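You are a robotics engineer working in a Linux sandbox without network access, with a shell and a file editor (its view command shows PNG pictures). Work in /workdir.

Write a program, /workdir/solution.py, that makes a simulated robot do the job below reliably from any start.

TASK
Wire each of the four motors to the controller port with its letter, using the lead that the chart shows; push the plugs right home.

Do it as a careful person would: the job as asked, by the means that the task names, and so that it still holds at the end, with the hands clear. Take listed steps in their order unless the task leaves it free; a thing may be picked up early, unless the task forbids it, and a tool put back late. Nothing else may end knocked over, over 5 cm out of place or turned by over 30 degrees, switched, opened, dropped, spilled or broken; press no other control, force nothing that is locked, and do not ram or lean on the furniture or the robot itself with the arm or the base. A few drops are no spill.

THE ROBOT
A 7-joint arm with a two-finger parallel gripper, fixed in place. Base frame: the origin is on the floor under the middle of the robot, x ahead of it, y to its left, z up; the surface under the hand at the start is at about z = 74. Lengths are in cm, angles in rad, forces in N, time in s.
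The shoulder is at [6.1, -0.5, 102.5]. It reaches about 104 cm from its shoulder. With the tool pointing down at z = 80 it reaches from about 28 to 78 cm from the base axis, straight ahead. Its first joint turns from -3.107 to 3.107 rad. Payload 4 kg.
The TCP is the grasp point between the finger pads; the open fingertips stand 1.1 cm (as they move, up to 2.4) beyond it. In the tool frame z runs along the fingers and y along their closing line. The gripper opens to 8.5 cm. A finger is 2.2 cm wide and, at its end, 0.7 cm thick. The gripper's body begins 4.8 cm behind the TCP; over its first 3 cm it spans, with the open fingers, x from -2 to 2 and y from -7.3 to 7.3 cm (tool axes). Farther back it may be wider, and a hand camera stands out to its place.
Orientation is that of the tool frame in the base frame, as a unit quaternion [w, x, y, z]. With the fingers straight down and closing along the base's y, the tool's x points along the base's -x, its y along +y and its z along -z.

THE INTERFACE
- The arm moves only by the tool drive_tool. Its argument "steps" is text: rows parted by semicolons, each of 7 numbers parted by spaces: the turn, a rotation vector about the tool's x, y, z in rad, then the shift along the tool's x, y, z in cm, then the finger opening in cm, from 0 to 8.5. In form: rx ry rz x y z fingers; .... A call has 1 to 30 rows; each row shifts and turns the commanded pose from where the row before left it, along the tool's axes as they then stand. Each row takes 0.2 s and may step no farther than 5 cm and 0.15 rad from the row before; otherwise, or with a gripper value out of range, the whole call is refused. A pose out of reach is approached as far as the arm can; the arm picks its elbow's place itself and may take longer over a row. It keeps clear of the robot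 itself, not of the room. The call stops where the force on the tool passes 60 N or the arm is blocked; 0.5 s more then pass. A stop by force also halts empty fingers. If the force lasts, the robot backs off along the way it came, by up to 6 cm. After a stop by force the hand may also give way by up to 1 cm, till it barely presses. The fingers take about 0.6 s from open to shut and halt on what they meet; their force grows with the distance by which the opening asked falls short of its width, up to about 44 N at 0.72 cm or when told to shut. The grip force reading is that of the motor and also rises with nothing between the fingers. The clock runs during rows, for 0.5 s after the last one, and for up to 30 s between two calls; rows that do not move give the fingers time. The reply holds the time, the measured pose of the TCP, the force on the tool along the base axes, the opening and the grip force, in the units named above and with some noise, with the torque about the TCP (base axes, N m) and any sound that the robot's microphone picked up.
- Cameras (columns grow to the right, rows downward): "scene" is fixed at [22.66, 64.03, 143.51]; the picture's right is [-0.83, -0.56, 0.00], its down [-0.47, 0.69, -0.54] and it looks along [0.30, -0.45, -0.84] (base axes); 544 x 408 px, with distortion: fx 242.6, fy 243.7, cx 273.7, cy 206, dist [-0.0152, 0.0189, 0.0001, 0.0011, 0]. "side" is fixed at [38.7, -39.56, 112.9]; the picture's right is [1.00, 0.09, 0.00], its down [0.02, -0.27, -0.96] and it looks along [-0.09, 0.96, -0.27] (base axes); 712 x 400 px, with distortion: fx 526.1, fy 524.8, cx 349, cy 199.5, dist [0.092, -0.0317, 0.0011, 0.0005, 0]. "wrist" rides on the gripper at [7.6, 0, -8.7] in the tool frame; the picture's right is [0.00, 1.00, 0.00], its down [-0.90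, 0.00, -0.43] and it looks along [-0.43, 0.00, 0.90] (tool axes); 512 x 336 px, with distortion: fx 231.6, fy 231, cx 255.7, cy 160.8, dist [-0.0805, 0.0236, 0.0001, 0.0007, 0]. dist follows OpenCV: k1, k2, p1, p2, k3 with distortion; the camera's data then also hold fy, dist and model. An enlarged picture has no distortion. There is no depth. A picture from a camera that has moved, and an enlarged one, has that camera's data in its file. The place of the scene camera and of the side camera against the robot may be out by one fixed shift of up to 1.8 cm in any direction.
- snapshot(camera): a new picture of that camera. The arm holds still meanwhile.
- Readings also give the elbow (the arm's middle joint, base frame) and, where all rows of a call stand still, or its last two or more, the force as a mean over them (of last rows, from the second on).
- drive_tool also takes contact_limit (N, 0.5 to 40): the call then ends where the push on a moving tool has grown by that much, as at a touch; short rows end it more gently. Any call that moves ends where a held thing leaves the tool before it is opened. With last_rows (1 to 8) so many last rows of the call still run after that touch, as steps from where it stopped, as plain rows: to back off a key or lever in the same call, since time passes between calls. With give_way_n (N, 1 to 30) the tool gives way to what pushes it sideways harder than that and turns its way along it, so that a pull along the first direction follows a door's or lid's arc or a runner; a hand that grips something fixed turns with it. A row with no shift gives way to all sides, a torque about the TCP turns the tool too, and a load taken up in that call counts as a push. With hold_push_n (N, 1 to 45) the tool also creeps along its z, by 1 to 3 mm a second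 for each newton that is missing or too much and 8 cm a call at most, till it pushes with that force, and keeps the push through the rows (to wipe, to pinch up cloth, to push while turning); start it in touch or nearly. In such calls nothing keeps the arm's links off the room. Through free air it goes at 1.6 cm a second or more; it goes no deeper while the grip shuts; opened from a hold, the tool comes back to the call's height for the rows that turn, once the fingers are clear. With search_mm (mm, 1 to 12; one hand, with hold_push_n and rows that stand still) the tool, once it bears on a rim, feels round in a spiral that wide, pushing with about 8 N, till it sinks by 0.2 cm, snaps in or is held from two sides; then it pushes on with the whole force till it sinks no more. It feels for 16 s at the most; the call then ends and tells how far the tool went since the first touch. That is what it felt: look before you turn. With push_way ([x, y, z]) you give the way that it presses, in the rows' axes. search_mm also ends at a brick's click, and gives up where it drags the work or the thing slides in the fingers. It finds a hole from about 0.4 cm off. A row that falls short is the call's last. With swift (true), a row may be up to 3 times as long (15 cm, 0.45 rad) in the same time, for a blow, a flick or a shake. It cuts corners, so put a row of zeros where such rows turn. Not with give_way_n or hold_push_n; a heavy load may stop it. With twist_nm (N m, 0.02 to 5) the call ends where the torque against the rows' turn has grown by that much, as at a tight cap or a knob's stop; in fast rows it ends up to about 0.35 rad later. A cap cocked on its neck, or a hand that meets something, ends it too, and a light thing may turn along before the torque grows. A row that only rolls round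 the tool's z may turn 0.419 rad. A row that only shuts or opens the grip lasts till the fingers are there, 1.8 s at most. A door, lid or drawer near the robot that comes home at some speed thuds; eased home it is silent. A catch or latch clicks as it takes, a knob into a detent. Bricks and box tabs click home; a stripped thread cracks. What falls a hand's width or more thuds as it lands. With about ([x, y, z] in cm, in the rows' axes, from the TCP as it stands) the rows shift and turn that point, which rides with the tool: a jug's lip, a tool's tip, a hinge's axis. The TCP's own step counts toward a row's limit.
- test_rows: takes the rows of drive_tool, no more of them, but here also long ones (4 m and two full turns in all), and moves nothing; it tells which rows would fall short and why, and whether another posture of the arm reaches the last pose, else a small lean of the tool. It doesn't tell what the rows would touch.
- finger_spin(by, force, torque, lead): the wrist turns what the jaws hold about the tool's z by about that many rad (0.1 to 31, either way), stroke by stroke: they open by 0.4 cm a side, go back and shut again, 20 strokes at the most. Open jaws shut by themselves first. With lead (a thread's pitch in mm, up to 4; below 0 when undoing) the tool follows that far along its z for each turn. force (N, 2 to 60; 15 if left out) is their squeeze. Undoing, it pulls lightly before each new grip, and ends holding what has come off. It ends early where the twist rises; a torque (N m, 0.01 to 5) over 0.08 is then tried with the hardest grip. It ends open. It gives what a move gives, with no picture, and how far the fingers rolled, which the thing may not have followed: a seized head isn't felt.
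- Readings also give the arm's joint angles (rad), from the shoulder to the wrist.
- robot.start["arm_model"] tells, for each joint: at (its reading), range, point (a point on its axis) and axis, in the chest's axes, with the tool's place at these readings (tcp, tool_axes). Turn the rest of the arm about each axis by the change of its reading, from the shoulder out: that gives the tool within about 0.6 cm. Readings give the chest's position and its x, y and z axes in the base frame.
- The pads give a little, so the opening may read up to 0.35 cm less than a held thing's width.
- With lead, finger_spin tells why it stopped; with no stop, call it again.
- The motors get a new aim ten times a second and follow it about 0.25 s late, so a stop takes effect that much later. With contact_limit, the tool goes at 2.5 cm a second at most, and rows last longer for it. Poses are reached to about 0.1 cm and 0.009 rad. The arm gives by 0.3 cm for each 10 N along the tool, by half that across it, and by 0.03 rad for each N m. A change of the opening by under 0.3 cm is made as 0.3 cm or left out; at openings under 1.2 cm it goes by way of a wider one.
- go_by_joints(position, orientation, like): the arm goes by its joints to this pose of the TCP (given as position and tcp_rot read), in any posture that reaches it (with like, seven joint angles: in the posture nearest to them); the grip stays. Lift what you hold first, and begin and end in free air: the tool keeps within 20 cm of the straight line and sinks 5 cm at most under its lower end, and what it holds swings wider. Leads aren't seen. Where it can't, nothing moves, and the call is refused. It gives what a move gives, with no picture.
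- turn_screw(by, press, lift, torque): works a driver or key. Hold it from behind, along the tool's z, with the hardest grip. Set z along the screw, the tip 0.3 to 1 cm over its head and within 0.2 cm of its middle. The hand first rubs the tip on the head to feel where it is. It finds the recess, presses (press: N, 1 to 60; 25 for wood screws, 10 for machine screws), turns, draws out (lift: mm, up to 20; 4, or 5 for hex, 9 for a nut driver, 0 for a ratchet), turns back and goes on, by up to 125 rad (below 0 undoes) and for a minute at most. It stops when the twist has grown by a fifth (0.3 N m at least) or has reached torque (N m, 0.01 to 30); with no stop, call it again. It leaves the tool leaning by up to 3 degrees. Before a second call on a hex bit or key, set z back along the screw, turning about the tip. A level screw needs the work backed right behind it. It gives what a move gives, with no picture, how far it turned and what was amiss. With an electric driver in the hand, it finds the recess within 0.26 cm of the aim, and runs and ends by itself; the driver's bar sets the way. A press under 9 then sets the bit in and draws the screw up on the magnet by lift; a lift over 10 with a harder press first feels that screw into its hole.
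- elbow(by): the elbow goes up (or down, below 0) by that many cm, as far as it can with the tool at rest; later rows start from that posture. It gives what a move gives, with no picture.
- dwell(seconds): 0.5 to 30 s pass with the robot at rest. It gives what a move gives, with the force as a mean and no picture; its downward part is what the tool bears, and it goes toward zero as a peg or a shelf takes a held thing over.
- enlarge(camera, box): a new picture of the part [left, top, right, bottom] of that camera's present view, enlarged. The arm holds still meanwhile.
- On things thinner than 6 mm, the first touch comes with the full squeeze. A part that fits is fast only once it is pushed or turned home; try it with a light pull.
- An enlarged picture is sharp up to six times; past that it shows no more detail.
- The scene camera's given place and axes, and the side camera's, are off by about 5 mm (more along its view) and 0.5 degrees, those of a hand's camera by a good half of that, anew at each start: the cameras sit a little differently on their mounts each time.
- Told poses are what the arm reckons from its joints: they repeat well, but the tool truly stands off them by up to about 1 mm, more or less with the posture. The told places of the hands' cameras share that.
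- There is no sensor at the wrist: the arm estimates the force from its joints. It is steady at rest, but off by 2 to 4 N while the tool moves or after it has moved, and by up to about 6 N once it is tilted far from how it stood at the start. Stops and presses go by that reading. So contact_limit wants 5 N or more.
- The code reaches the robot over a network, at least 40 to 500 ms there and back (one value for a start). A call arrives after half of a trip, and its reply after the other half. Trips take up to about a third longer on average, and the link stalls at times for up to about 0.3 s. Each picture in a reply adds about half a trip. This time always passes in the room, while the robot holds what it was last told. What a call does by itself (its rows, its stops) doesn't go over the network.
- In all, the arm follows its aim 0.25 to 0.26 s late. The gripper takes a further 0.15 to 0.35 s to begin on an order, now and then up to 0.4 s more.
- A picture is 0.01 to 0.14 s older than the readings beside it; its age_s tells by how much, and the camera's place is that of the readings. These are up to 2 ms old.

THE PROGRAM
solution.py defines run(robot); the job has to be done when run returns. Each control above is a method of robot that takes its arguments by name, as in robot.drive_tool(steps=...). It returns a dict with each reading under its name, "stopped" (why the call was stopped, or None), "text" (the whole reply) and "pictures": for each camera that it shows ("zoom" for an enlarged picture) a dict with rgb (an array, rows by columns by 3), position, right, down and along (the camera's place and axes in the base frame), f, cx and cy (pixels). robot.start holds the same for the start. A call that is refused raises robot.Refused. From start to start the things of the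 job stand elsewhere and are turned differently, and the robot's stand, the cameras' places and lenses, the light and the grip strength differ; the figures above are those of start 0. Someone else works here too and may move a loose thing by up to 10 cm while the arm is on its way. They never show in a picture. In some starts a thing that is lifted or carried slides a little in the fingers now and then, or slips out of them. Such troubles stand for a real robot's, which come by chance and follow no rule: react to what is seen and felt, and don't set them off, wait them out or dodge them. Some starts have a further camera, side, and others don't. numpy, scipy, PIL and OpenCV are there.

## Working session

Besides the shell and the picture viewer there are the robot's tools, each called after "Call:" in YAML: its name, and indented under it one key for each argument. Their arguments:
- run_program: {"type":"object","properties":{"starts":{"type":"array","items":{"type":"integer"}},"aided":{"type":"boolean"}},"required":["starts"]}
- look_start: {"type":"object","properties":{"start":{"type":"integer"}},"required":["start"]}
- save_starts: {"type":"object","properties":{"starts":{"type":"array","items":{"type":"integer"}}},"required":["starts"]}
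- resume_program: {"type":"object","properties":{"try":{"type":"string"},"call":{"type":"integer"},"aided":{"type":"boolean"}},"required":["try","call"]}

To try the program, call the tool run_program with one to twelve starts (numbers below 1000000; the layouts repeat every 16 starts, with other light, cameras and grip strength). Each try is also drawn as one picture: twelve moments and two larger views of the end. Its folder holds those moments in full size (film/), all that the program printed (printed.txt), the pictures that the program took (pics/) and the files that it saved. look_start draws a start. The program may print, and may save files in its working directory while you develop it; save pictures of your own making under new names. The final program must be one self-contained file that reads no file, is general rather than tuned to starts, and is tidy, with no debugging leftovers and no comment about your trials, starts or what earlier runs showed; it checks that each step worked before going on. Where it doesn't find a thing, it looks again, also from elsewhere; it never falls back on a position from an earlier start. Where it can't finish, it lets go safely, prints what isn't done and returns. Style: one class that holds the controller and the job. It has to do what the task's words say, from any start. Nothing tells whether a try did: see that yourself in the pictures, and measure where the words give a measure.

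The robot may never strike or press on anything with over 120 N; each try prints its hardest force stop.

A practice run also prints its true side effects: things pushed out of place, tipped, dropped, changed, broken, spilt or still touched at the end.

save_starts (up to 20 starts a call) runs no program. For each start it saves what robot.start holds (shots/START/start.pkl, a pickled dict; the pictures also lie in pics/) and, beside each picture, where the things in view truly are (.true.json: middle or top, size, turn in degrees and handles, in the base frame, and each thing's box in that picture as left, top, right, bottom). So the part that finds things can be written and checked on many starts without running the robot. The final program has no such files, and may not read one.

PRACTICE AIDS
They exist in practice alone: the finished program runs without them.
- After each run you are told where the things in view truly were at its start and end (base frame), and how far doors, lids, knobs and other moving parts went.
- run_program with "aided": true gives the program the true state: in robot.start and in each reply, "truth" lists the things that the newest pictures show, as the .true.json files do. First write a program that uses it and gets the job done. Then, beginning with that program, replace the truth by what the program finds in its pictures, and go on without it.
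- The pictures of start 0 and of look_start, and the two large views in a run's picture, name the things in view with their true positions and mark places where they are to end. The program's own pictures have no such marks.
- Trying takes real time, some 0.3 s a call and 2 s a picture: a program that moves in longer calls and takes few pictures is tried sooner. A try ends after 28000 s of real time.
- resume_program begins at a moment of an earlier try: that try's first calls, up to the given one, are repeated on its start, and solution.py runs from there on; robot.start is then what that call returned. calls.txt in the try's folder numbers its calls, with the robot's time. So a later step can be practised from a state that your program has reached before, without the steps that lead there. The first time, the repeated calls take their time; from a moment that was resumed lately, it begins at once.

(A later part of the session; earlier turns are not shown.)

```bash
cd /workdir && ls && wc -l src/*.py && cat src/a_head.py
```

```text
build.sh
camfix6.pkl
cstat.py
dev_base.py
dev_t1.py
dev_t2.py
exp1.py
geo.py
geo2.py
lib0.py
mont.py
pics
runs
shots
solution.py
src
start0
t2.py
t3.py
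t_dims.py
t_dims2.py
t_fit.py
t_rail.py
t_surv.py
tl.py
v
vw.py
  332 src/a_head.py
  236 src/b_plug.py
  240 src/c_job.py
  360 src/d_work.py
    4 src/z_run.py
 1172 total
"""Wires four motors to their controller ports with the leads that the chart shows.

Lengths are in cm, angles in rad, forces in N.  A pose is a pair (position, rotation matrix).
The rail's frame has its origin on the bench below the middle of the row of sockets, x into
the sockets, y to the left and z up.  A plug's frame has its origin in the middle of the face
that the white tip stands on, x along the tip and y across its wide side.
"""
import itertools

import cv2
import numpy as np
from scipy.ndimage import map_coordinates
from scipy.optimize import least_squares, linear_sum_assignment
from scipy.spatial.transform import Rotation

EX, EY, EZ = np.eye(3)

# The rail.
BENCH_Z = 74.0
SOCKETS = np.array([[0.0, y, 4.03] for y in (24.5, 16.5, 6.6, 2.2, -2.2, -6.6, -16.5, -24.5)])
MOTORS, PORTS = (0, 1, 6, 7), (2, 3, 4, 5)
HOLE = np.array([1.2, 0.65])
RIM = 0.07
MOTOR_LETTER_Z, PORT_LETTER_Z = 2.07, 6.07

# Strokes of the letters in a unit square, y downward.
LETTERS = {
    "X": [(0.1, 0, 0.9, 1), (0.9, 0, 0.1, 1)],
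    "Y": [(0.1, 0, 0.5, 0.55), (0.9, 0, 0.5, 0.55), (0.5, 0.55, 0.5, 1)],
    "Z": [(0.05, 0.08, 0.95, 0.08), (0.88, 0.14, 0.12, 0.86), (0.05, 0.92, 0.95, 0.92)],
    "E": [(0.12, 0, 0.12, 1), (0.1, 0.08, 0.95, 0.08), (0.1, 0.5, 0.9, 0.5), (0.1, 0.92, 1, 0.92)],
}

# Lowest hue, highest hue (degrees) and least saturation.
PAINTS = {
    "red": (-22, 8, 0.45),
    "green": (115, 172, 0.4),
    "blue": (213, 240, 0.56),
    "yellow": (42, 75, 0.42),
    "orange": (9, 25, 0.68),
}
COLOURS = ("red", "green", "blue", "yellow")


# ---------------------------------------------------------------------------- geometry

def turn(vector):
    return Rotation.from_rotvec(vector).as_matrix()


def turn_between(a, b):
    """The rotation vector that takes a to b, in a's own axes."""
    return Rotation.from_matrix(a.T @ b).as_rotvec()


def unit(v):
    return v / np.linalg.norm(v)


def wrap(angle, low=-np.pi):
    return (angle - low) % (2 * np.pi) + low


def heading(v):
    return np.arctan2(v[1], v[0])


def place(pose, points):
    """Points of a pose's own frame, in the frame that the pose is given in."""
    return pose[0] + np.asarray(points, float) @ pose[1].T


def local(pose, points):
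    return (np.asarray(points, float) - pose[0]) @ pose[1]


def chain(a, b):
    return place(a, b[0]), a[1] @ b[1]


def inverse(pose):
    return -pose[0] @ pose[1], pose[1].T


def nudged(pose, change):
    """The pose shifted by change[:3] and turned by change[3:6], in its own axes."""
    return chain(pose, (change[:3], turn(change[3:6])))


def hand_down(yaw, lean=0.0):
    """The hand pointing down, its camera behind it, the fingers leaning toward yaw."""
    return turn(yaw * EZ) @ turn(-lean * EY) @ np.diag([-1.0, 1.0, -1.0])


def lattice(*axes):
    return np.stack(np.meshgrid(*axes, indexing="ij"), axis=-1)


# ---------------------------------------------------------------------------- pictures

def project(view, points):
    p = local(view["pose"], points)
    return view["centre"] + view["f"] * p[..., :2] / np.maximum(p[..., 2:], 1e-3)


def rays(view, pixels):
    xy = (np.asarray(pixels, float) - view["centre"]) / view["f"]
    return np.concatenate([xy, np.ones_like(xy[..., :1])], axis=-1) @ view["pose"][1].T


def on_plane(view, pixels, point, normal):
    """Where the pixels' rays meet a plane."""
    eye, way = view["pose"][0], rays(view, pixels)
    return eye + way * (((point - eye) @ normal) / (way @ normal))[..., None]


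def in_view(view, points, margin=0):
    uv = project(view, points)
    size = np.array(view["rgb"].shape[1::-1])
    return np.all((uv >= margin) & (uv <= size - 1 - margin), axis=-1)


def sample(view, image, points, outside=0.0):
    """The image's values where the points appear in it."""
    uv = project(view, points)
    return map_coordinates(image, [uv[..., 1], uv[..., 0]], order=1, cval=outside, output=np.float32)


def hsv_of(view):
    if "hsv" not in view:
        smooth = cv2.GaussianBlur(view["rgb"].astype(np.float32) / 255, (0, 0), 0.8)
        hue, saturation, value = cv2.split(cv2.cvtColor(smooth, cv2.COLOR_RGB2HSV))
        view["hsv"] = (hue + 40) % 360 - 40, saturation, value
    return view["hsv"]


def grey_of(view):
    if "grey" not in view:
        view["grey"] = cv2.GaussianBlur(view["rgb"].astype(np.float32).mean(axis=2), (0, 0), 0.6)
    return view["grey"]


def mask_of(view, paint):
    if paint not in view:
        hue, saturation, value = hsv_of(view)
        if paint == "white":
            view[paint] = np.uint8((saturation < 0.2) & (value > np.median(value)))
        else:
            low, high, least = PAINTS[paint]
            view[paint] = np.uint8((hue > low) & (hue < high) & (saturation > least) & (value > 0.12))
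    return view[paint]


def blobs(mask, least):
    """Column and row of the pixels of each connected patch with at least so many."""
    count, labels, stats, _ = cv2.connectedComponentsWithStats(mask.astype(np.uint8))
    return [np.argwhere(labels == i)[:, ::-1] for i in range(1, count) if stats[i, cv2.CC_STAT_AREA] >= least]


def long_axis(points):
    return np.linalg.eigh(np.cov(points.T))[1][:, -1]


def disc(diameter):
    size = int(diameter) // 2 * 2 + 1
    return cv2.getStructuringElement(cv2.MORPH_ELLIPSE, (size, size))


# ---------------------------------------------------------------------------- the rail

def rail_from_brackets(view):
    """The rail's rough pose from its four orange motor brackets, or None."""
    corner = np.array([-60.0, -100.0])
    cells = lattice(np.arange(0, 180, 0.5), np.arange(0, 220, 0.5), [BENCH_Z + 2.2])[:, :, 0] + [*corner, 0]
    orange = sample(view, mask_of(view, "orange"), cells)
    area = cv2.GaussianBlur(orange, (0, 0), 4.0)[::2, ::2]
    best = (0.03, None, None)
    for yaw in np.radians(np.arange(0, 180, 1.5)):
        side = np.array([-np.sin(yaw), np.cos(yaw)])
        score = 1.0
        for y in SOCKETS[list(MOTORS), 1]:
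            shift = np.float32([[1, 0, -y * side[1]], [0, 1, -y * side[0]]])
            score = score * cv2.warpAffine(area, shift, area.shape[::-1]) ** 0.25
        if score.max() > best[0]:
            best = (score.max(), yaw, corner + np.unravel_index(score.argmax(), score.shape))
    _, yaw, middle = best
    if middle is None:
        return None
    if np.cos(yaw - heading(middle)) < 0:
        yaw = wrap(yaw + np.pi)
    rotation = turn(yaw * EZ)
    return np.array([*middle, BENCH_Z]) - 1.8 * rotation[:, 0], rotation


def face_points(middle, rotation, right, down):
    """A grid on an upright face, laid out as one sees it from in front."""
    d, r = np.meshgrid(down, right, indexing="ij")
    return middle - r[..., None] * rotation[:, 1] - d[..., None] * rotation[:, 2]


def find_socket(view, middle, rotation, is_motor, reach):
    """The pixel of a socket's middle and its width on the expected face, or None."""
    step = 0.025
    half = HOLE / 2 + 0.22
    right, down = np.arange(-half[0], half[0], step) + step / 2, np.arange(-half[1], half[1], step) + step / 2
    beyond = np.maximum(np.abs(right)[None] - HOLE[0] / 2, np.abs(down)[:, None] - HOLE[1] / 2)
    shades = (0.0, 0.55, 1.0) if is_motor else (0.0, 1.0, 0.25)
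    template = np.select([beyond < 0, beyond < RIM], shades[:2], shades[2]).astype(np.float32)
    cells = int(reach / step)
    wide = [np.arange(-cells, len(a) + cells) * step + a[0] for a in (right, down)]
    grey = grey_of(view)
    patch = sample(view, grey, face_points(middle, rotation, *wide))
    match = cv2.matchTemplate(*(cv2.GaussianBlur(i, (0, 0), 1.8) for i in (patch, template)), cv2.TM_CCOEFF_NORMED)
    row, column = np.unravel_index(match.argmax(), match.shape)
    middle = face_points(middle, rotation, [(column - cells) * step], [(row - cells) * step])[0, 0]
    outline = face_points(middle, rotation, right[[0, -1]], down[[0, -1]])
    if match.max() < 0.62 or not in_view(view, outline).all():
        return None
    across = np.arange(-0.14, 0.14, 0.005)
    edges = np.zeros((2, 2))
    for axis, (side, sign) in itertools.product((0, 1), enumerate((-1, 1))):
        spans = [np.linspace(-0.35, 0.35, 25) * HOLE[1 - axis]] * 2
        spans[axis] = sign * (HOLE[axis] / 2 + across)
        profile = sample(view, grey, face_points(middle, rotation, *spans)).mean(axis=axis)
        dark = profile[:12].min()
        level = dark + (0.3 if is_motor else 0.5) * (profile.max() - dark)
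        k = max(1, np.argmax(profile > level))
        edges[axis, side] = sign * (HOLE[axis] / 2 + np.interp(level, profile[k - 1:k + 1], across[k - 1:k + 1]))
    size = edges[:, 1] - edges[:, 0]
    if np.any(np.abs(size - HOLE) > 0.2):
        return None
    middle = face_points(middle, rotation, [edges[0].mean()], [edges[1].mean()])[0, 0]
    return project(view, middle), size[0]


# ---------------------------------------------------------------------------- reading

def letter_scores(ink):
    """How well a tight cut-out of one character fits each of the LETTERS."""
    size = 40
    shape = cv2.GaussianBlur(cv2.resize(ink.astype(np.float32), (size, size)), (0, 0), 2)
    scores = []
    for strokes in LETTERS.values():
        drawn = np.zeros((size, size), np.float32)
        for stroke in np.int32(np.array(strokes) * (size - 1)):
            cv2.line(drawn, stroke[:2], stroke[2:], 1.0, 7)
        scores.append(np.corrcoef(shape.ravel(), cv2.GaussianBlur(drawn, (0, 0), 2).ravel())[0, 1])
    return np.nan_to_num(scores)


def read_last_letter(patch):
    """Letter scores of the last bright character that stands free in an upright patch."""
    dark, bright = np.percentile(patch, (10, 98))
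    ink = patch > dark + 0.55 * (bright - dark)
    height, width = ink.shape
    marks = [b for b in blobs(ink, 20) if np.ptp(b[:, 1]) > 0.15 * height
             and b.min() > 0 and b[:, 0].max() < width - 1 and b[:, 1].max() < height - 1]
    if not marks:
        return np.zeros(len(LETTERS))
    last = max(marks, key=lambda b: b[:, 0].max())
    (left, top), (right, bottom) = last.min(axis=0), last.max(axis=0)
    return letter_scores(ink[top:bottom + 1, left:right + 1])


def assign_letters(scores):
    """A different letter for each row of scores, or None unless the reading is clear."""
    scores = np.array(scores)
    rows, columns = linear_sum_assignment(-scores)
    chosen = scores[rows, columns]
    clear = (chosen > 0.55) & (chosen >= scores.max(axis=1))
    if clear.sum() < len(rows) - 1:
        return None
    return [list(LETTERS)[c] for c in columns]


def behind_rail(view, rail, pixel):
    return local(rail, on_plane(view, pixel, rail[0], EZ))[0] > 6 or rays(view, pixel)[2] > 0


def chart_marks(view, rail):
    """Two corners of a box around the coloured marks on the chart, or None."""
    marks = [pixels.mean(axis=0) for colour in COLOURS for pixels in blobs(mask_of(view, colour), 20)]
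    marks = np.array([mark for mark in marks if behind_rail(view, rail, mark)]).reshape(-1, 2)
    near = np.linalg.norm(marks[:, None] - marks, axis=2) < 0.6 * view["f"]
    if len(marks) < 4:
        return None
    marks = marks[near[near.sum(axis=1).argmax()]]
    return np.array([marks.min(axis=0), marks.max(axis=0)]) + 0.12 * view["f"] * np.array([[-1], [1]])


def chart_bars(view, rail):
    """The two end pixels of each colour's line on the chart, left end first, or None."""
    leftward = unit(np.subtract(*project(view, place(rail, [[20, 5, 10], [20, -5, 10]]))))
    choices = []
    for colour in COLOURS:
        bars = []
        for pixels in blobs(cv2.morphologyEx(mask_of(view, colour), cv2.MORPH_CLOSE, disc(3)), 60):
            middle, axis = pixels.mean(axis=0), long_axis(pixels)
            axis = axis * np.sign(axis @ leftward)
            along, across = (pixels - middle) @ axis, (pixels - middle) @ [-axis[1], axis[0]]
            if behind_rail(view, rail, middle) and np.ptp(along) > max(40, 6 * np.ptp(across)):
                bars.append(middle + np.outer([along.max(), along.min()], axis))
        choices.append(bars)

    def disorder(bars):
        ways = np.array([b[0] - b[1] for b in bars])
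        offsets = np.array([b.mean(axis=0) for b in bars]) @ unit(ways.mean(axis=0))
        return (np.abs(ways - ways.mean(axis=0)).max() + offsets.std()) / np.linalg.norm(ways.mean(axis=0))

    best = min(itertools.product(*choices), key=disorder, default=None)
    return best if best is not None and disorder(best) < 0.6 else None


def read_chart_row(view, left, right):
    """Mean letter scores of the two name plates at the ends of a line of the chart."""
    length = np.linalg.norm(right - left)
    axis = (right - left) / length
    frame = np.array([axis, [-axis[1], axis[0]]]) * length
    grey = grey_of(view)
    scores = []
    for end, span in ((left, (-0.8, 0.0)), (right, (0.0, 0.9))):
        cells = lattice(np.arange(-0.1, 0.1, 0.003), np.arange(*span, 0.003))[..., ::-1]
        uv = end + cells @ frame
        patch = map_coordinates(grey, [uv[..., 1], uv[..., 0]], order=3, mode="nearest")
        dark = patch < np.mean(np.percentile(patch, (10, 97)))
        plate = max(blobs(dark, 1), key=len, default=np.zeros((1, 2), int))
        inside = np.zeros(patch.shape, np.uint8)
        cv2.fillConvexPoly(inside, cv2.convexHull(np.int32(plate)), 1)
        inside = cv2.erode(inside, disc(5)) > 0
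        scores.append(read_last_letter(np.where(inside, patch, np.percentile(patch, 10))))
    return np.max(scores, axis=0)
```

```bash
cd /workdir && cat src/b_plug.py
```

```text
# ---------------------------------------------------------------------------- plugs

BODY = np.array([2.6, 1.6, 1.2])
BEVEL = 0.125
TIP = np.array([0.9, 1.1, 0.55])
TIP_BEVEL = 0.07
BODY_MIDDLE = np.array([-BODY[0] / 2, 0.0, 0.0])
SLEEVE = 0.7


def box_points(low, high, step):
    return lattice(*(np.linspace(a, b, int(np.ceil((b - a) / step)) + 1) for a, b in zip(low, high))).reshape(-1, 3)


def tint_of(view, colour):
    """How much of a colour each pixel has; it falls steeply at the edge of a thing of that colour."""
    if (colour, "tint") not in view:
        red, green, blue = cv2.split(cv2.GaussianBlur(view["rgb"].astype(np.float32), (0, 0), 0.9))
        view[colour, "tint"] = np.maximum(0, {
            "red": red - np.maximum(green, blue), "green": green - np.maximum(red, blue),
            "blue": blue - np.maximum(red, green), "yellow": np.minimum(red, green) - blue,
            "white": np.minimum(np.minimum(red, green), blue)}[colour])
    return view[colour, "tint"]


def box_outline(eye, middle, size, bevel):
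    """Points on the outline of a rounded box as seen from the eye, and their outward normals."""
    core = size / 2 - bevel
    points, normals = [], []
    for axis, signs in itertools.product(range(3), itertools.product((-1, 1), repeat=2)):
        others = [(axis + 1) % 3, (axis + 2) % 3]
        facing = np.array(signs) * (eye - middle)[others] > core[others]
        if facing[0] != facing[1]:
            edge = np.zeros((int(core[axis] * (10 if axis == 0 else 24)) + 2, 3))
            edge[:, others] = np.array(signs) * core[others]
            edge[:, axis] = np.linspace(-0.95, 0.95, len(edge)) * core[axis]
            normal = unit(np.cross(np.eye(3)[axis], edge[0] + middle - eye))
            normal *= np.sign(normal @ edge[0])
            points.append(edge + middle + bevel * normal)
            normals.append(np.tile(normal, (len(edge), 1)))
    return np.concatenate(points), np.concatenate(normals)


def in_line_with(eye, points, middle, size):
    """Whether the lines of sight to the points pass through a box."""
    ways = points - eye + 1e-9
    near, far = np.sort([(middle - size / 2 - eye) / ways, (middle + size / 2 - eye) / ways], axis=0)
    return near.max(axis=1) < far.min(axis=1)


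def plug_outline(view, plug, colour):
    """For the body and for the tip: its colour, and points and normals where it stands against the ground."""
    eye = local(plug, view["pose"][0])
    tip_middle, cable = TIP[0] / 2 * EX, np.array([2.4, SLEEVE + 0.16, SLEEVE + 0.1])
    body, tip = box_outline(eye, BODY_MIDDLE, BODY, BEVEL), box_outline(eye, tip_middle, TIP, TIP_BEVEL)
    hidden = [in_line_with(eye, body[0], -(BODY[0] + cable[0] / 2) * EX, cable)
              | (in_line_with(eye, body[0], tip_middle, TIP + 0.15) & (eye[0] > 0)),
              in_line_with(eye, tip[0], BODY_MIDDLE, BODY + 0.06)]
    shown = [~out & in_view(view, place(plug, part[0]), 3) for part, out in zip((body, tip), hidden)]
    return [(paint, part[0][keep], part[1][keep]) for paint, part, keep in zip((colour, "white"), (body, tip), shown)]


def find_edges(view, paint, points, normals, reach):
    """How far along each normal the paint ends, and how clearly (0 to 1)."""
    offsets = np.linspace(-reach, reach, 41)
    spots = points[:, None] + offsets[:, None] * normals[:, None]
    image = tint_of(view, paint)
    before, after = (sample(view, image, spots + side * normals[:, None]) for side in (-0.025, 0.025))
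    drop = np.nan_to_num(before - after) * np.sqrt(np.maximum(before - after, 0) / (before + 20))
    best = (drop * np.exp(-0.7 * (offsets / reach) ** 2)).argmax(axis=1)
    peak = drop[np.arange(len(best)), best]
    weights = np.maximum(drop - 0.6 * peak[:, None], 0) * (np.abs(offsets - offsets[best, None]) < 0.05) + 1e-9
    return weights @ offsets / weights.sum(axis=1), np.clip(peak / 15, 0, 1) ** 2


def fit_plug(views, colour, guess, spread, reaches=(0.4, 0.25, 0.12, 0.08), gripped=False):
    """The plug's pose that best fits the views, and the share of its outline that they bear out.

    spread is how far the guess may be out: shifts and turns of the body's middle, in its own axes.
    The pads hide a little of a gripped plug's sides, so then the body's width is left open.
    """
    spread = np.array([*spread, 0.1 if gripped else 0.002])
    middle = chain(guess, (BODY_MIDDLE, np.eye(3)))

    def pose_at(change):
        return chain(nudged(middle, change), (-BODY_MIDDLE, np.eye(3)))

    def gaps(change):
        narrowed = points - change[6] * np.outer(sides, EY)
        return ((place(pose_at(change), narrowed) - eyes) * planes).sum(axis=1)

    def residuals(change, scale):
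        gap = gaps(change) / scale
        return np.concatenate([np.sqrt(weights) * gap / np.sqrt(1 + 0.3 * gap ** 2), change / spread])

    change = np.zeros(7)
    for reach in reaches:
        plug, found = pose_at(change), []
        for view in views:
            for paint, points, normals in plug_outline(view, plug, colour):
                sides = np.round(normals[:, 1]) * (paint == colour)
                spots, ways = place(plug, points - change[6] * np.outer(sides, EY)), normals @ plug[1].T
                offsets, weights = find_edges(view, paint, spots, ways, reach)
                sight = spots - view["pose"][0]
                planes = ways - sight * ((offsets + (ways * sight).sum(axis=1)) / (sight ** 2).sum(axis=1))[:, None]
                found.append((points, sides, np.broadcast_to(view["pose"][0], sight.shape), planes, weights))
        points, sides, eyes, planes, weights = map(np.concatenate, zip(*found))
        if weights.sum() < 10:
            return guess, 0.0
        change = least_squares(residuals, change, args=(reach / 4,), x_scale=spread, max_nfev=20).x
    return pose_at(change), float(np.mean(weights * np.exp(-(gaps(change) / 0.04) ** 2)))


def cover(views, paints, points):
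    """For each point, the share of the views showing it in which it has one of the paints."""
    seen = sum(in_view(view, points).astype(np.float32) for view in views)
    return sum(sample(view, mask_of(view, paint), points) for view in views for paint in paints) / np.maximum(seen, 1)


def lying(middle, yaw, pitch=0.0):
    """The pose of a plug, from the middle of its body."""
    return chain((middle, turn(yaw * EZ) @ turn(pitch * EY)), (-BODY_MIDDLE, np.eye(3)))


def likeness(views, colour, middles, yaws):
    """For each middle and yaw, how far the views show a body with a cable behind and a white tip in front."""
    def share(paints, low, high):
        spots = np.einsum("yij,pj->ypi", turn(np.outer(yaws, EZ)), box_points(low, high, 0.4) - BODY_MIDDLE)
        return cover(views, paints, middles[:, None, None] + spots).mean(axis=2)

    body, tip = ([-2.4, -0.65, 0.4], [-0.2, 0.65, 0.4]), ([0.5, -0.35, 0.27], [0.8, 0.35, 0.27])
    return (1.4 * share([colour], *body) + 0.6 * share(COLOURS, *body) - share([colour], *tip) + share(["white"], *tip)
            + share([colour], [-4.0, -0.12, 0], [-2.9, 0.12, 0]))


def spot_plugs(views, colour, frame, xs, ys):
    """Rough poses of the plugs of a colour that lie on a patch of the bench, the likeliest first."""
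    cells = place(frame, lattice(xs, ys, [0.7])[:, :, 0])
    step = xs[1] - xs[0]
    own = np.uint8(cover(views, [colour], cells) > 0.45)
    other = np.uint8(cover(views, [c for c in COLOURS if c != colour], cells) > 0.1)
    hidden = cv2.morphologyEx(own, cv2.MORPH_CLOSE, disc(0.9 / step)) & cv2.dilate(other, disc(3))
    thick = cv2.morphologyEx(own | hidden, cv2.MORPH_OPEN, disc(1.0 / step))
    yaws, found = np.radians(np.arange(0, 360, 7.5)), []
    for pixels in blobs(thick, 1.6 / step ** 2):
        area = len(pixels) * step ** 2
        if area > 16:
            continue
        pixels = pixels[np.all(pixels % round(0.2 / step) == 0, axis=1)]
        middles = cells[pixels[:, 1], pixels[:, 0]] - 0.1 * EZ
        scores = likeness(views, colour, middles, yaws)
        for least in (2.1, 3.0)[:1 + (area > 7)]:
            best, way = np.unravel_index(scores.argmax(), scores.shape)
            if scores[best, way] > least:
                found.append((scores[best, way], lying(middles[best], yaws[way])))
            scores[np.linalg.norm(middles - middles[best], axis=1) < 1.3] = 0
    return [plug for _, plug in sorted(found, key=lambda pair: -pair[0])]


def cable_grips(views, colour, frame, xs, ys):
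    """Poses along a lead, x with the cable, where there is room for a finger on both sides."""
    cells = place(frame, lattice(xs, ys, [0.25])[:, :, 0])
    points = cells[cover(views, [colour], cells) > 0.45]
    beside = box_points([-1.4, 0.75, 0], [1.4, 2.0, 0], 0.15)
    beside = np.concatenate([beside, beside * [1, -1, 1]])
    grips = []
    for point in points[::max(1, len(points) // 200)]:
        near = points[np.linalg.norm(points - point, axis=1) < 1.3]
        if len(near) * (xs[1] - xs[0]) ** 2 > 0.5:
            grip = near.mean(axis=0), turn(heading(long_axis(near[:, :2])) * EZ)
            if cover(views, COLOURS, place(grip, beside)).mean() < 0.02:
                grips.append(grip)
    return grips


def front_gap(view, colour, socket):
    """How far the body of a plug that points into the socket stands off its face, or None."""
    sight = unit(place(socket, [0, 0, BODY[2] / 2]) - view["pose"][0]) @ socket[1]
    shoulder = np.array([-BEVEL, 0, BODY[2] / 2 - BEVEL]) + BEVEL * unit(np.array([-sight[2], 0, sight[0]]))
    points = place(socket, shoulder + np.outer(np.linspace(-0.45, 0.45, 10), EY) - 0.45 * EX)
    offsets, weights = find_edges(view, colour, points, np.tile(socket[1][:, 0], (len(points), 1)), 0.85)
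    return 0.45 - np.median(offsets) if np.median(weights) > 0.3 else None


# ---------------------------------------------------------------------------- the hand

FINGER_END, FINGER_HALF = 2.4, 1.1
WIDE, AJAR = 8.5, 2.6
LEANS = (0.25, 0.12, 0.36, 0.0)
CARRY_Z = 8.5
SNAG = 10
CROWDED = 0.09
ROUNDS = 40
BENCH_GRID = np.arange(-42, 0.5, 0.1), np.arange(-62, 62, 0.1)

# For each try at a socket: how far above the estimate to aim, and how hard to push.
PUSHES = ((0.0, 27), (-0.11, 27), (0.11, 30), (0.0, 35), (-0.22, 32), (0.22, 32))

# Two postures with the wrist turned over, which leave the last joint room to both sides.
# The first joint counts from the way to the hand.
POSTURES = np.array([[-0.75, 0.56, -1.1, 2.0, -2.1, -0.9, -1.06], [0.75, 0.56, 1.1, 2.0, 2.1, -0.9, 1.06]])


def hand_hull(opening):
    """Points that fill out the gripper and its camera, in the tool's frame."""
    parts = [box_points([4.5, -2.7, -12], [10.6, 2.7, -7], 1.0), box_points([-4.3, -4.3, -12], [4.3, 4.3, -9], 1.0)]
    for z in np.arange(FINGER_END, -9, -0.7):
        deep = np.interp(z, [-3, -1], [2.0, FINGER_HALF])
        wide = np.interp(z, [-6, -2.3, -1, 1.5, 2.4], [6.9, *(opening / 2 + np.array([3.5, 1.8, 1.5, 0.8]))])
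        parts.append(box_points([-deep, -wide, z], [deep, wide, z], 0.7))
    return np.concatenate(parts)


def grasp_of(plug, lean):
    """The hand's pose for taking a plug by its sides, with its front left free."""
    yaw = heading(plug[1][:, 0])
    middle = place(plug, BODY_MIDDLE)
    ahead = BODY[0] / 2 - 0.42 - FINGER_END * np.sin(lean) - FINGER_HALF * np.cos(lean)
    lowest = max(BENCH_Z + 0.15, middle[2] - BODY[2] / 2 - 0.1)
    height = lowest + FINGER_END * np.cos(lean) + FINGER_HALF * abs(np.sin(lean))
    return np.array([*middle[:2], height]) + ahead * turn(yaw * EZ)[:, 0], hand_down(yaw, lean)


def is_sound(held):
    """Whether a plug that lies so in the hand can still be pushed home."""
    corner, tool_way = local(held, [-FINGER_HALF, 0, FINGER_END]), local((np.zeros(3), held[1]), EZ)
    return corner[0] < -0.12 and corner[2] < 0.5 and -0.03 < tool_way[0] < 0.45


def shifted(pose, shift):
    return pose[0] + shift, pose[1]


def yaw_of(rotation):
    return heading(rotation[:, 1]) - np.pi / 2
```

```bash
cd /workdir && cat src/c_job.py
```

```text
class Wiring:
    """Drives the arm and wires the motors."""

    def __init__(self, robot):
        self.robot = robot
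        self.reading = robot.start
        self.opening = WIDE
        self.lens = robot.start["pictures"]["wrist"]
        self.told_camera = chain(inverse(self.hand), self.view_of(self.lens)["pose"])
        self.camera = self.told_camera
        self.posture = 0
        self.heard = []
        self.rail = None
        self.sockets = {}
        self.letters = {}
        self.pairs = {}
        self.home = {}
        self.overview = []
        self.setbacks = dict.fromkeys(COLOURS, 0)

    # ------------------------------------------------------------------------ moving

    @property
    def hand(self):
        w, x, y, z = self.reading["tcp_rot"]
        return np.array(self.reading["position"], float), Rotation.from_quat([x, y, z, w]).as_matrix()

    def rows_through(self, poses, step=4.5, swing=0.14):
        """Rows for straight moves through the poses; the hand never turns by way of facing the robot."""
        back = (heading(self.rail[1][:, 0]) if self.rail else 0.0) - np.pi
        rows, last = [], self.hand
        for goal in poses:
            start = last
            yaws = [wrap(yaw_of(pose[1]), back) for pose in (start, goal)]
            level, level_goal = (turn(-yaw * EZ) @ pose[1] for yaw, pose in zip(yaws, (start, goal)))
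            tilt, spin, shift = turn_between(level, level_goal), yaws[1] - yaws[0], goal[0] - start[0]
            count = int(max(np.linalg.norm(shift) / step, (abs(spin) + np.linalg.norm(tilt)) / swing)) + 1
            for share in np.arange(1, count + 1) / count:
                pose = start[0] + share * shift, turn((yaws[0] + share * spin) * EZ) @ level @ turn(share * tilt)
                rows.append([*turn_between(last[1], pose[1]), *local(last, pose[0]), self.opening])
                last = pose
        return rows

    @staticmethod
    def text_of(rows):
        return "; ".join(" ".join(f"{value:.5f}" for value in row) for row in rows)

    def drive(self, rows, **options):
        """Runs the rows and tells whether they ran to their end."""
        for first in range(0, len(rows), 30):
            self.reading = self.robot.drive_tool(steps=self.text_of(rows[first:first + 30]), **options)
            self.heard += [sound for sound in ("snap", "pop") if sound in str(self.reading.get("heard"))]
            if self.reading["stopped"]:
                return False
        return True

    def move(self, *poses, step=4.5, **options):
        return self.drive(self.rows_through(poses, step), **options) and self.is_at(poses[-1], 0.6, 0.05)

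    def is_at(self, pose, distance, angle):
        position, rotation = self.hand
        return (np.linalg.norm(pose[0] - position) < distance
                and np.linalg.norm(turn_between(rotation, pose[1])) < angle)

    def settle(self, pose, distance, **options):
        """Moves to the pose and corrects what is left over."""
        for _ in range(3):
            if not self.move(pose, **options):
                return False
            if self.is_at(pose, distance, 0.015):
                break
        return True

    def set_fingers(self, opening):
        self.opening = opening
        self.drive([[0, 0, 0, 0, 0, 0, opening]] * 2)

    def can_reach(self, *poses):
        rows = self.rows_through(poses, step=20, swing=0.7)
        return "short" not in self.robot.test_rows(steps=self.text_of(rows))["text"]

    def over_rail(self, x, y, z, lean=0.0):
        """A pose of the hand, given in the rail's frame."""
        return chain(self.rail, (np.array([x, y, z]), hand_down(0.0, lean)))

    def travel(self, pose):
        """Takes the empty hand to a pose, by a way that stays above the rail and the leads."""
        ends = [shifted(end, max(0.0, BENCH_Z + 14 - end[0][2]) * EZ) for end in (self.hand, pose)]
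        return self.move(*(end for end, low in zip(ends, (self.hand, pose)) if end[0][2] > low[0][2] + 0.1), pose)

    def take_posture(self, posture):
        """Changes the arm's posture, high above the bench."""
        for lean in (0.25, 0.0, 0.5):
            position, rotation = self.over_rail(-12, 0, 36, lean)
            self.travel((position, self.hand[1]))
            x, y, z, w = Rotation.from_matrix(rotation).as_quat()
            like = POSTURES[posture] + heading(position) * np.eye(7)[0]
            try:
                self.reading = self.robot.go_by_joints(
                    position=position.tolist(), orientation=[w, x, y, z], like=like.tolist())
                self.posture = posture
                return
            except self.robot.Refused:
                continue

    # ------------------------------------------------------------------------ looking

    @staticmethod
    def view_of(picture):
        axes = np.array([picture["right"], picture["down"], picture["along"]], float).T
        pose = np.array(picture["position"], float), Rotation.from_matrix(axes).as_matrix()
        return {"rgb": np.array(picture["rgb"], np.uint8), "pose": pose, "f": picture["f"],
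                "centre": np.array([picture["cx"], picture["cy"]])}

    def enlarge(self, camera, box=None):
        height, width = self.robot.start["pictures"][camera]["rgb"].shape[:2]
        reply = self.robot.enlarge(camera=camera, box=[int(v) for v in box or (0, 0, width, height)])
        view = self.view_of(reply["pictures"]["zoom"])
        if camera == "wrist":
            view["hand"] = chain(view["pose"], inverse(self.told_camera))
            view["pose"] = chain(view["hand"], self.camera)
        return view

    def look_at(self, points):
        """A picture from the hand, enlarged as far as the points allow."""
        seen = local(chain(self.hand, self.camera), np.reshape(points, (-1, 3)))
        xy = np.clip(seen[:, :2] / np.maximum(seen[:, 2:], 1), -1.3, 1.3)
        square = (xy ** 2).sum(axis=1, keepdims=True)
        k1, k2 = self.lens.get("dist", (0, 0))[:2]
        uv = [self.lens["cx"], self.lens["cy"]] + self.lens["f"] * xy * (1 + k1 * square + k2 * square ** 2)
        size = np.array(self.lens["rgb"].shape[1::-1])
        half = size / 2 * np.clip((np.ptp(uv, axis=0) / size).max(), 1 / 6, 1)
        middle = np.clip((uv.min(axis=0) + uv.max(axis=0)) / 2, half, size - half)
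        return self.enlarge("wrist", [*(middle - half), *(middle + half)])

    def facing(self, point, distance, yaw, lean):
        """The hand's pose from which its camera looks straight at a point."""
        rotation = self.rail[1] @ hand_down(yaw, lean)
        return point - rotation @ place(self.camera, distance * EZ), rotation

    # ------------------------------------------------------------------------ the rail

    def find_rail(self):
        """Finds the rail roughly, from the fixed cameras or else by looking round with the hand."""
        position, rotation = self.hand
        self.move((np.array([*position[:2], max(position[2], BENCH_Z + 36)]), rotation))
        places = [("scene", None), ("wrist", None), ("side", None)] + [("wrist", way) for way in (0.8, 0.0, -0.8, 1.5)]
        for camera, way in places:
            if camera not in self.robot.start["pictures"]:
                continue
            if way is not None:
                self.move((turn(way * EZ) @ [48, 0, BENCH_Z + 38], hand_down(way - 0.3, 0.3)))
            self.rail = rail_from_brackets(self.enlarge(camera))
            if self.rail and 35 < np.linalg.norm(self.rail[0][:2]) < 100:
                self.take_posture(0)
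                self.travel(self.over_rail(-6, 0, 32))
                self.rail = rail_from_brackets(self.enlarge("wrist"))
                if self.rail:
                    return
        raise RuntimeError("the rail was not found")

    def measure_rail(self):
        """Measures the sockets and the hand camera's place, and reads the sockets' letters."""
        sightings, scores = [], {index: [] for index in range(len(SOCKETS))}
        rounds = [[(0.0, 0.4, 21), (0.45, 0.55, 19), (-0.45, 0.2, 20)], [(0.2, 0.3, 24), (-0.2, 0.5, 22)]]
        for angles in rounds:
            for group in (MOTORS[:2], PORTS, MOTORS[2:]):
                for yaw, lean, distance in angles:
                    self.travel(self.facing(place(self.rail, SOCKETS[list(group)].mean(axis=0)), distance, yaw, lean))
                    reach = 2.0 if len(sightings) < 4 else 1.0
                    corners = box_points([0, -0.9 - reach, -2.2 - reach], [0, 0.9 + reach, 2.2 + reach], 9)
                    view = self.look_at(place(self.rail, SOCKETS[list(group), None] + corners))
                    for index in group:
                        sightings += self.sight_socket(view, index, reach, scores[index])
                    if sightings:
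                        self.adjust(sightings)
            read = [assign_letters([np.mean(scores[i] or [np.zeros(4)], axis=0) for i in group])
                    for group in (MOTORS, PORTS)]
            if all(read) and len({index for index, _, _ in sightings}) >= 7 and len(sightings) >= 14:
                self.letters = dict(zip(MOTORS + PORTS, read[0] + read[1]))
                return
        raise RuntimeError("the sockets and their letters were not made out")

    def sight_socket(self, view, index, reach, scores):
        """The sighting of a socket in a view, if any; the scores of its letter are added to scores."""
        rotation, is_motor = self.rail[1], index in MOTORS
        found = find_socket(view, place(self.rail, SOCKETS[index]), rotation, is_motor, reach)
        if found is None:
            return []
        middle = on_plane(view, found[0], self.rail[0], rotation[:, 0])
        middle[2] += (MOTOR_LETTER_Z if is_motor else PORT_LETTER_Z) - SOCKETS[index, 2]
        span = np.arange(-0.85, 0.85, 0.025)
        patch = sample(view, grey_of(view), face_points(middle, rotation, span, span))
        scores.append(read_last_letter(-patch if is_motor else patch))
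        return [(index, view["hand"], local((np.zeros(3), view["pose"][1]), rays(view, found[0])))]

    def adjust(self, sightings):
        """Fits the rail's pose, each socket's place and the camera's mount to the sightings."""
        rail = np.array([*self.rail[0][:2], BENCH_Z]), self.rail[1]
        spread = np.array([2, 2, 0.05, 0.05] + [0.4] * 3 + [0.006] * 3 + [0.04] * 9)
        groups = np.array([0, 0, 1, 1, 1, 1, 2, 2])

        def unpack(x):
            frame = nudged(rail, np.array([*x[:3], 0, 0, x[3]]))
            return frame, nudged(self.told_camera, x[4:10]), place(frame, SOCKETS + x[10:].reshape(3, 3)[groups])

        def residuals(x):
            _, camera, sockets = unpack(x)
            seen = np.array([local(chain(hand, camera), sockets[index]) for index, hand, _ in sightings])
            misses = (seen[:, :2] - seen[:, 2:] * [ray[:2] for _, _, ray in sightings]).ravel() / 0.02
            return np.concatenate([misses / (1 + 0.1 * misses ** 2) ** 0.25, x / spread])

        self.rail, self.camera, sockets = unpack(least_squares(residuals, np.zeros(19), x_scale=spread).x)
        self.sockets = {index: (socket, self.rail[1]) for index, socket in enumerate(sockets)}

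    def read_chart(self):
        """Reads which lead goes with which letter, and so finds each lead's pair of sockets."""
        for x, y, z, lean in ((0, 0, 37, 0.55), (-3, 10, 38, 0.5), (-3, -10, 38, 0.5), (-10, 0, 34, 0.7)):
            self.travel(self.over_rail(x, y, z, lean))
            view = self.enlarge("wrist")
            marks = chart_marks(view, self.rail)
            if marks is None:
                continue
            view = self.look_at(view["pose"][0] + 30 * rays(view, marks))
            bars = chart_bars(view, self.rail)
            if bars is None:
                continue
            scores = []
            for ends in bars:
                wider = ends.mean(axis=0) + 2.9 * (ends - ends.mean(axis=0))
                close = self.look_at(view["pose"][0] + 30 * rays(view, wider))
                scores.append(read_chart_row(close, *project(close, view["pose"][0] + 30 * rays(view, ends))))
            letters = assign_letters(scores)
            if letters:
                self.pairs = {colour: sorted(index for index in self.letters if self.letters[index] == letter)
                              for colour, letter in zip(COLOURS, letters)}
                return
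        raise RuntimeError("the chart was not read")
```

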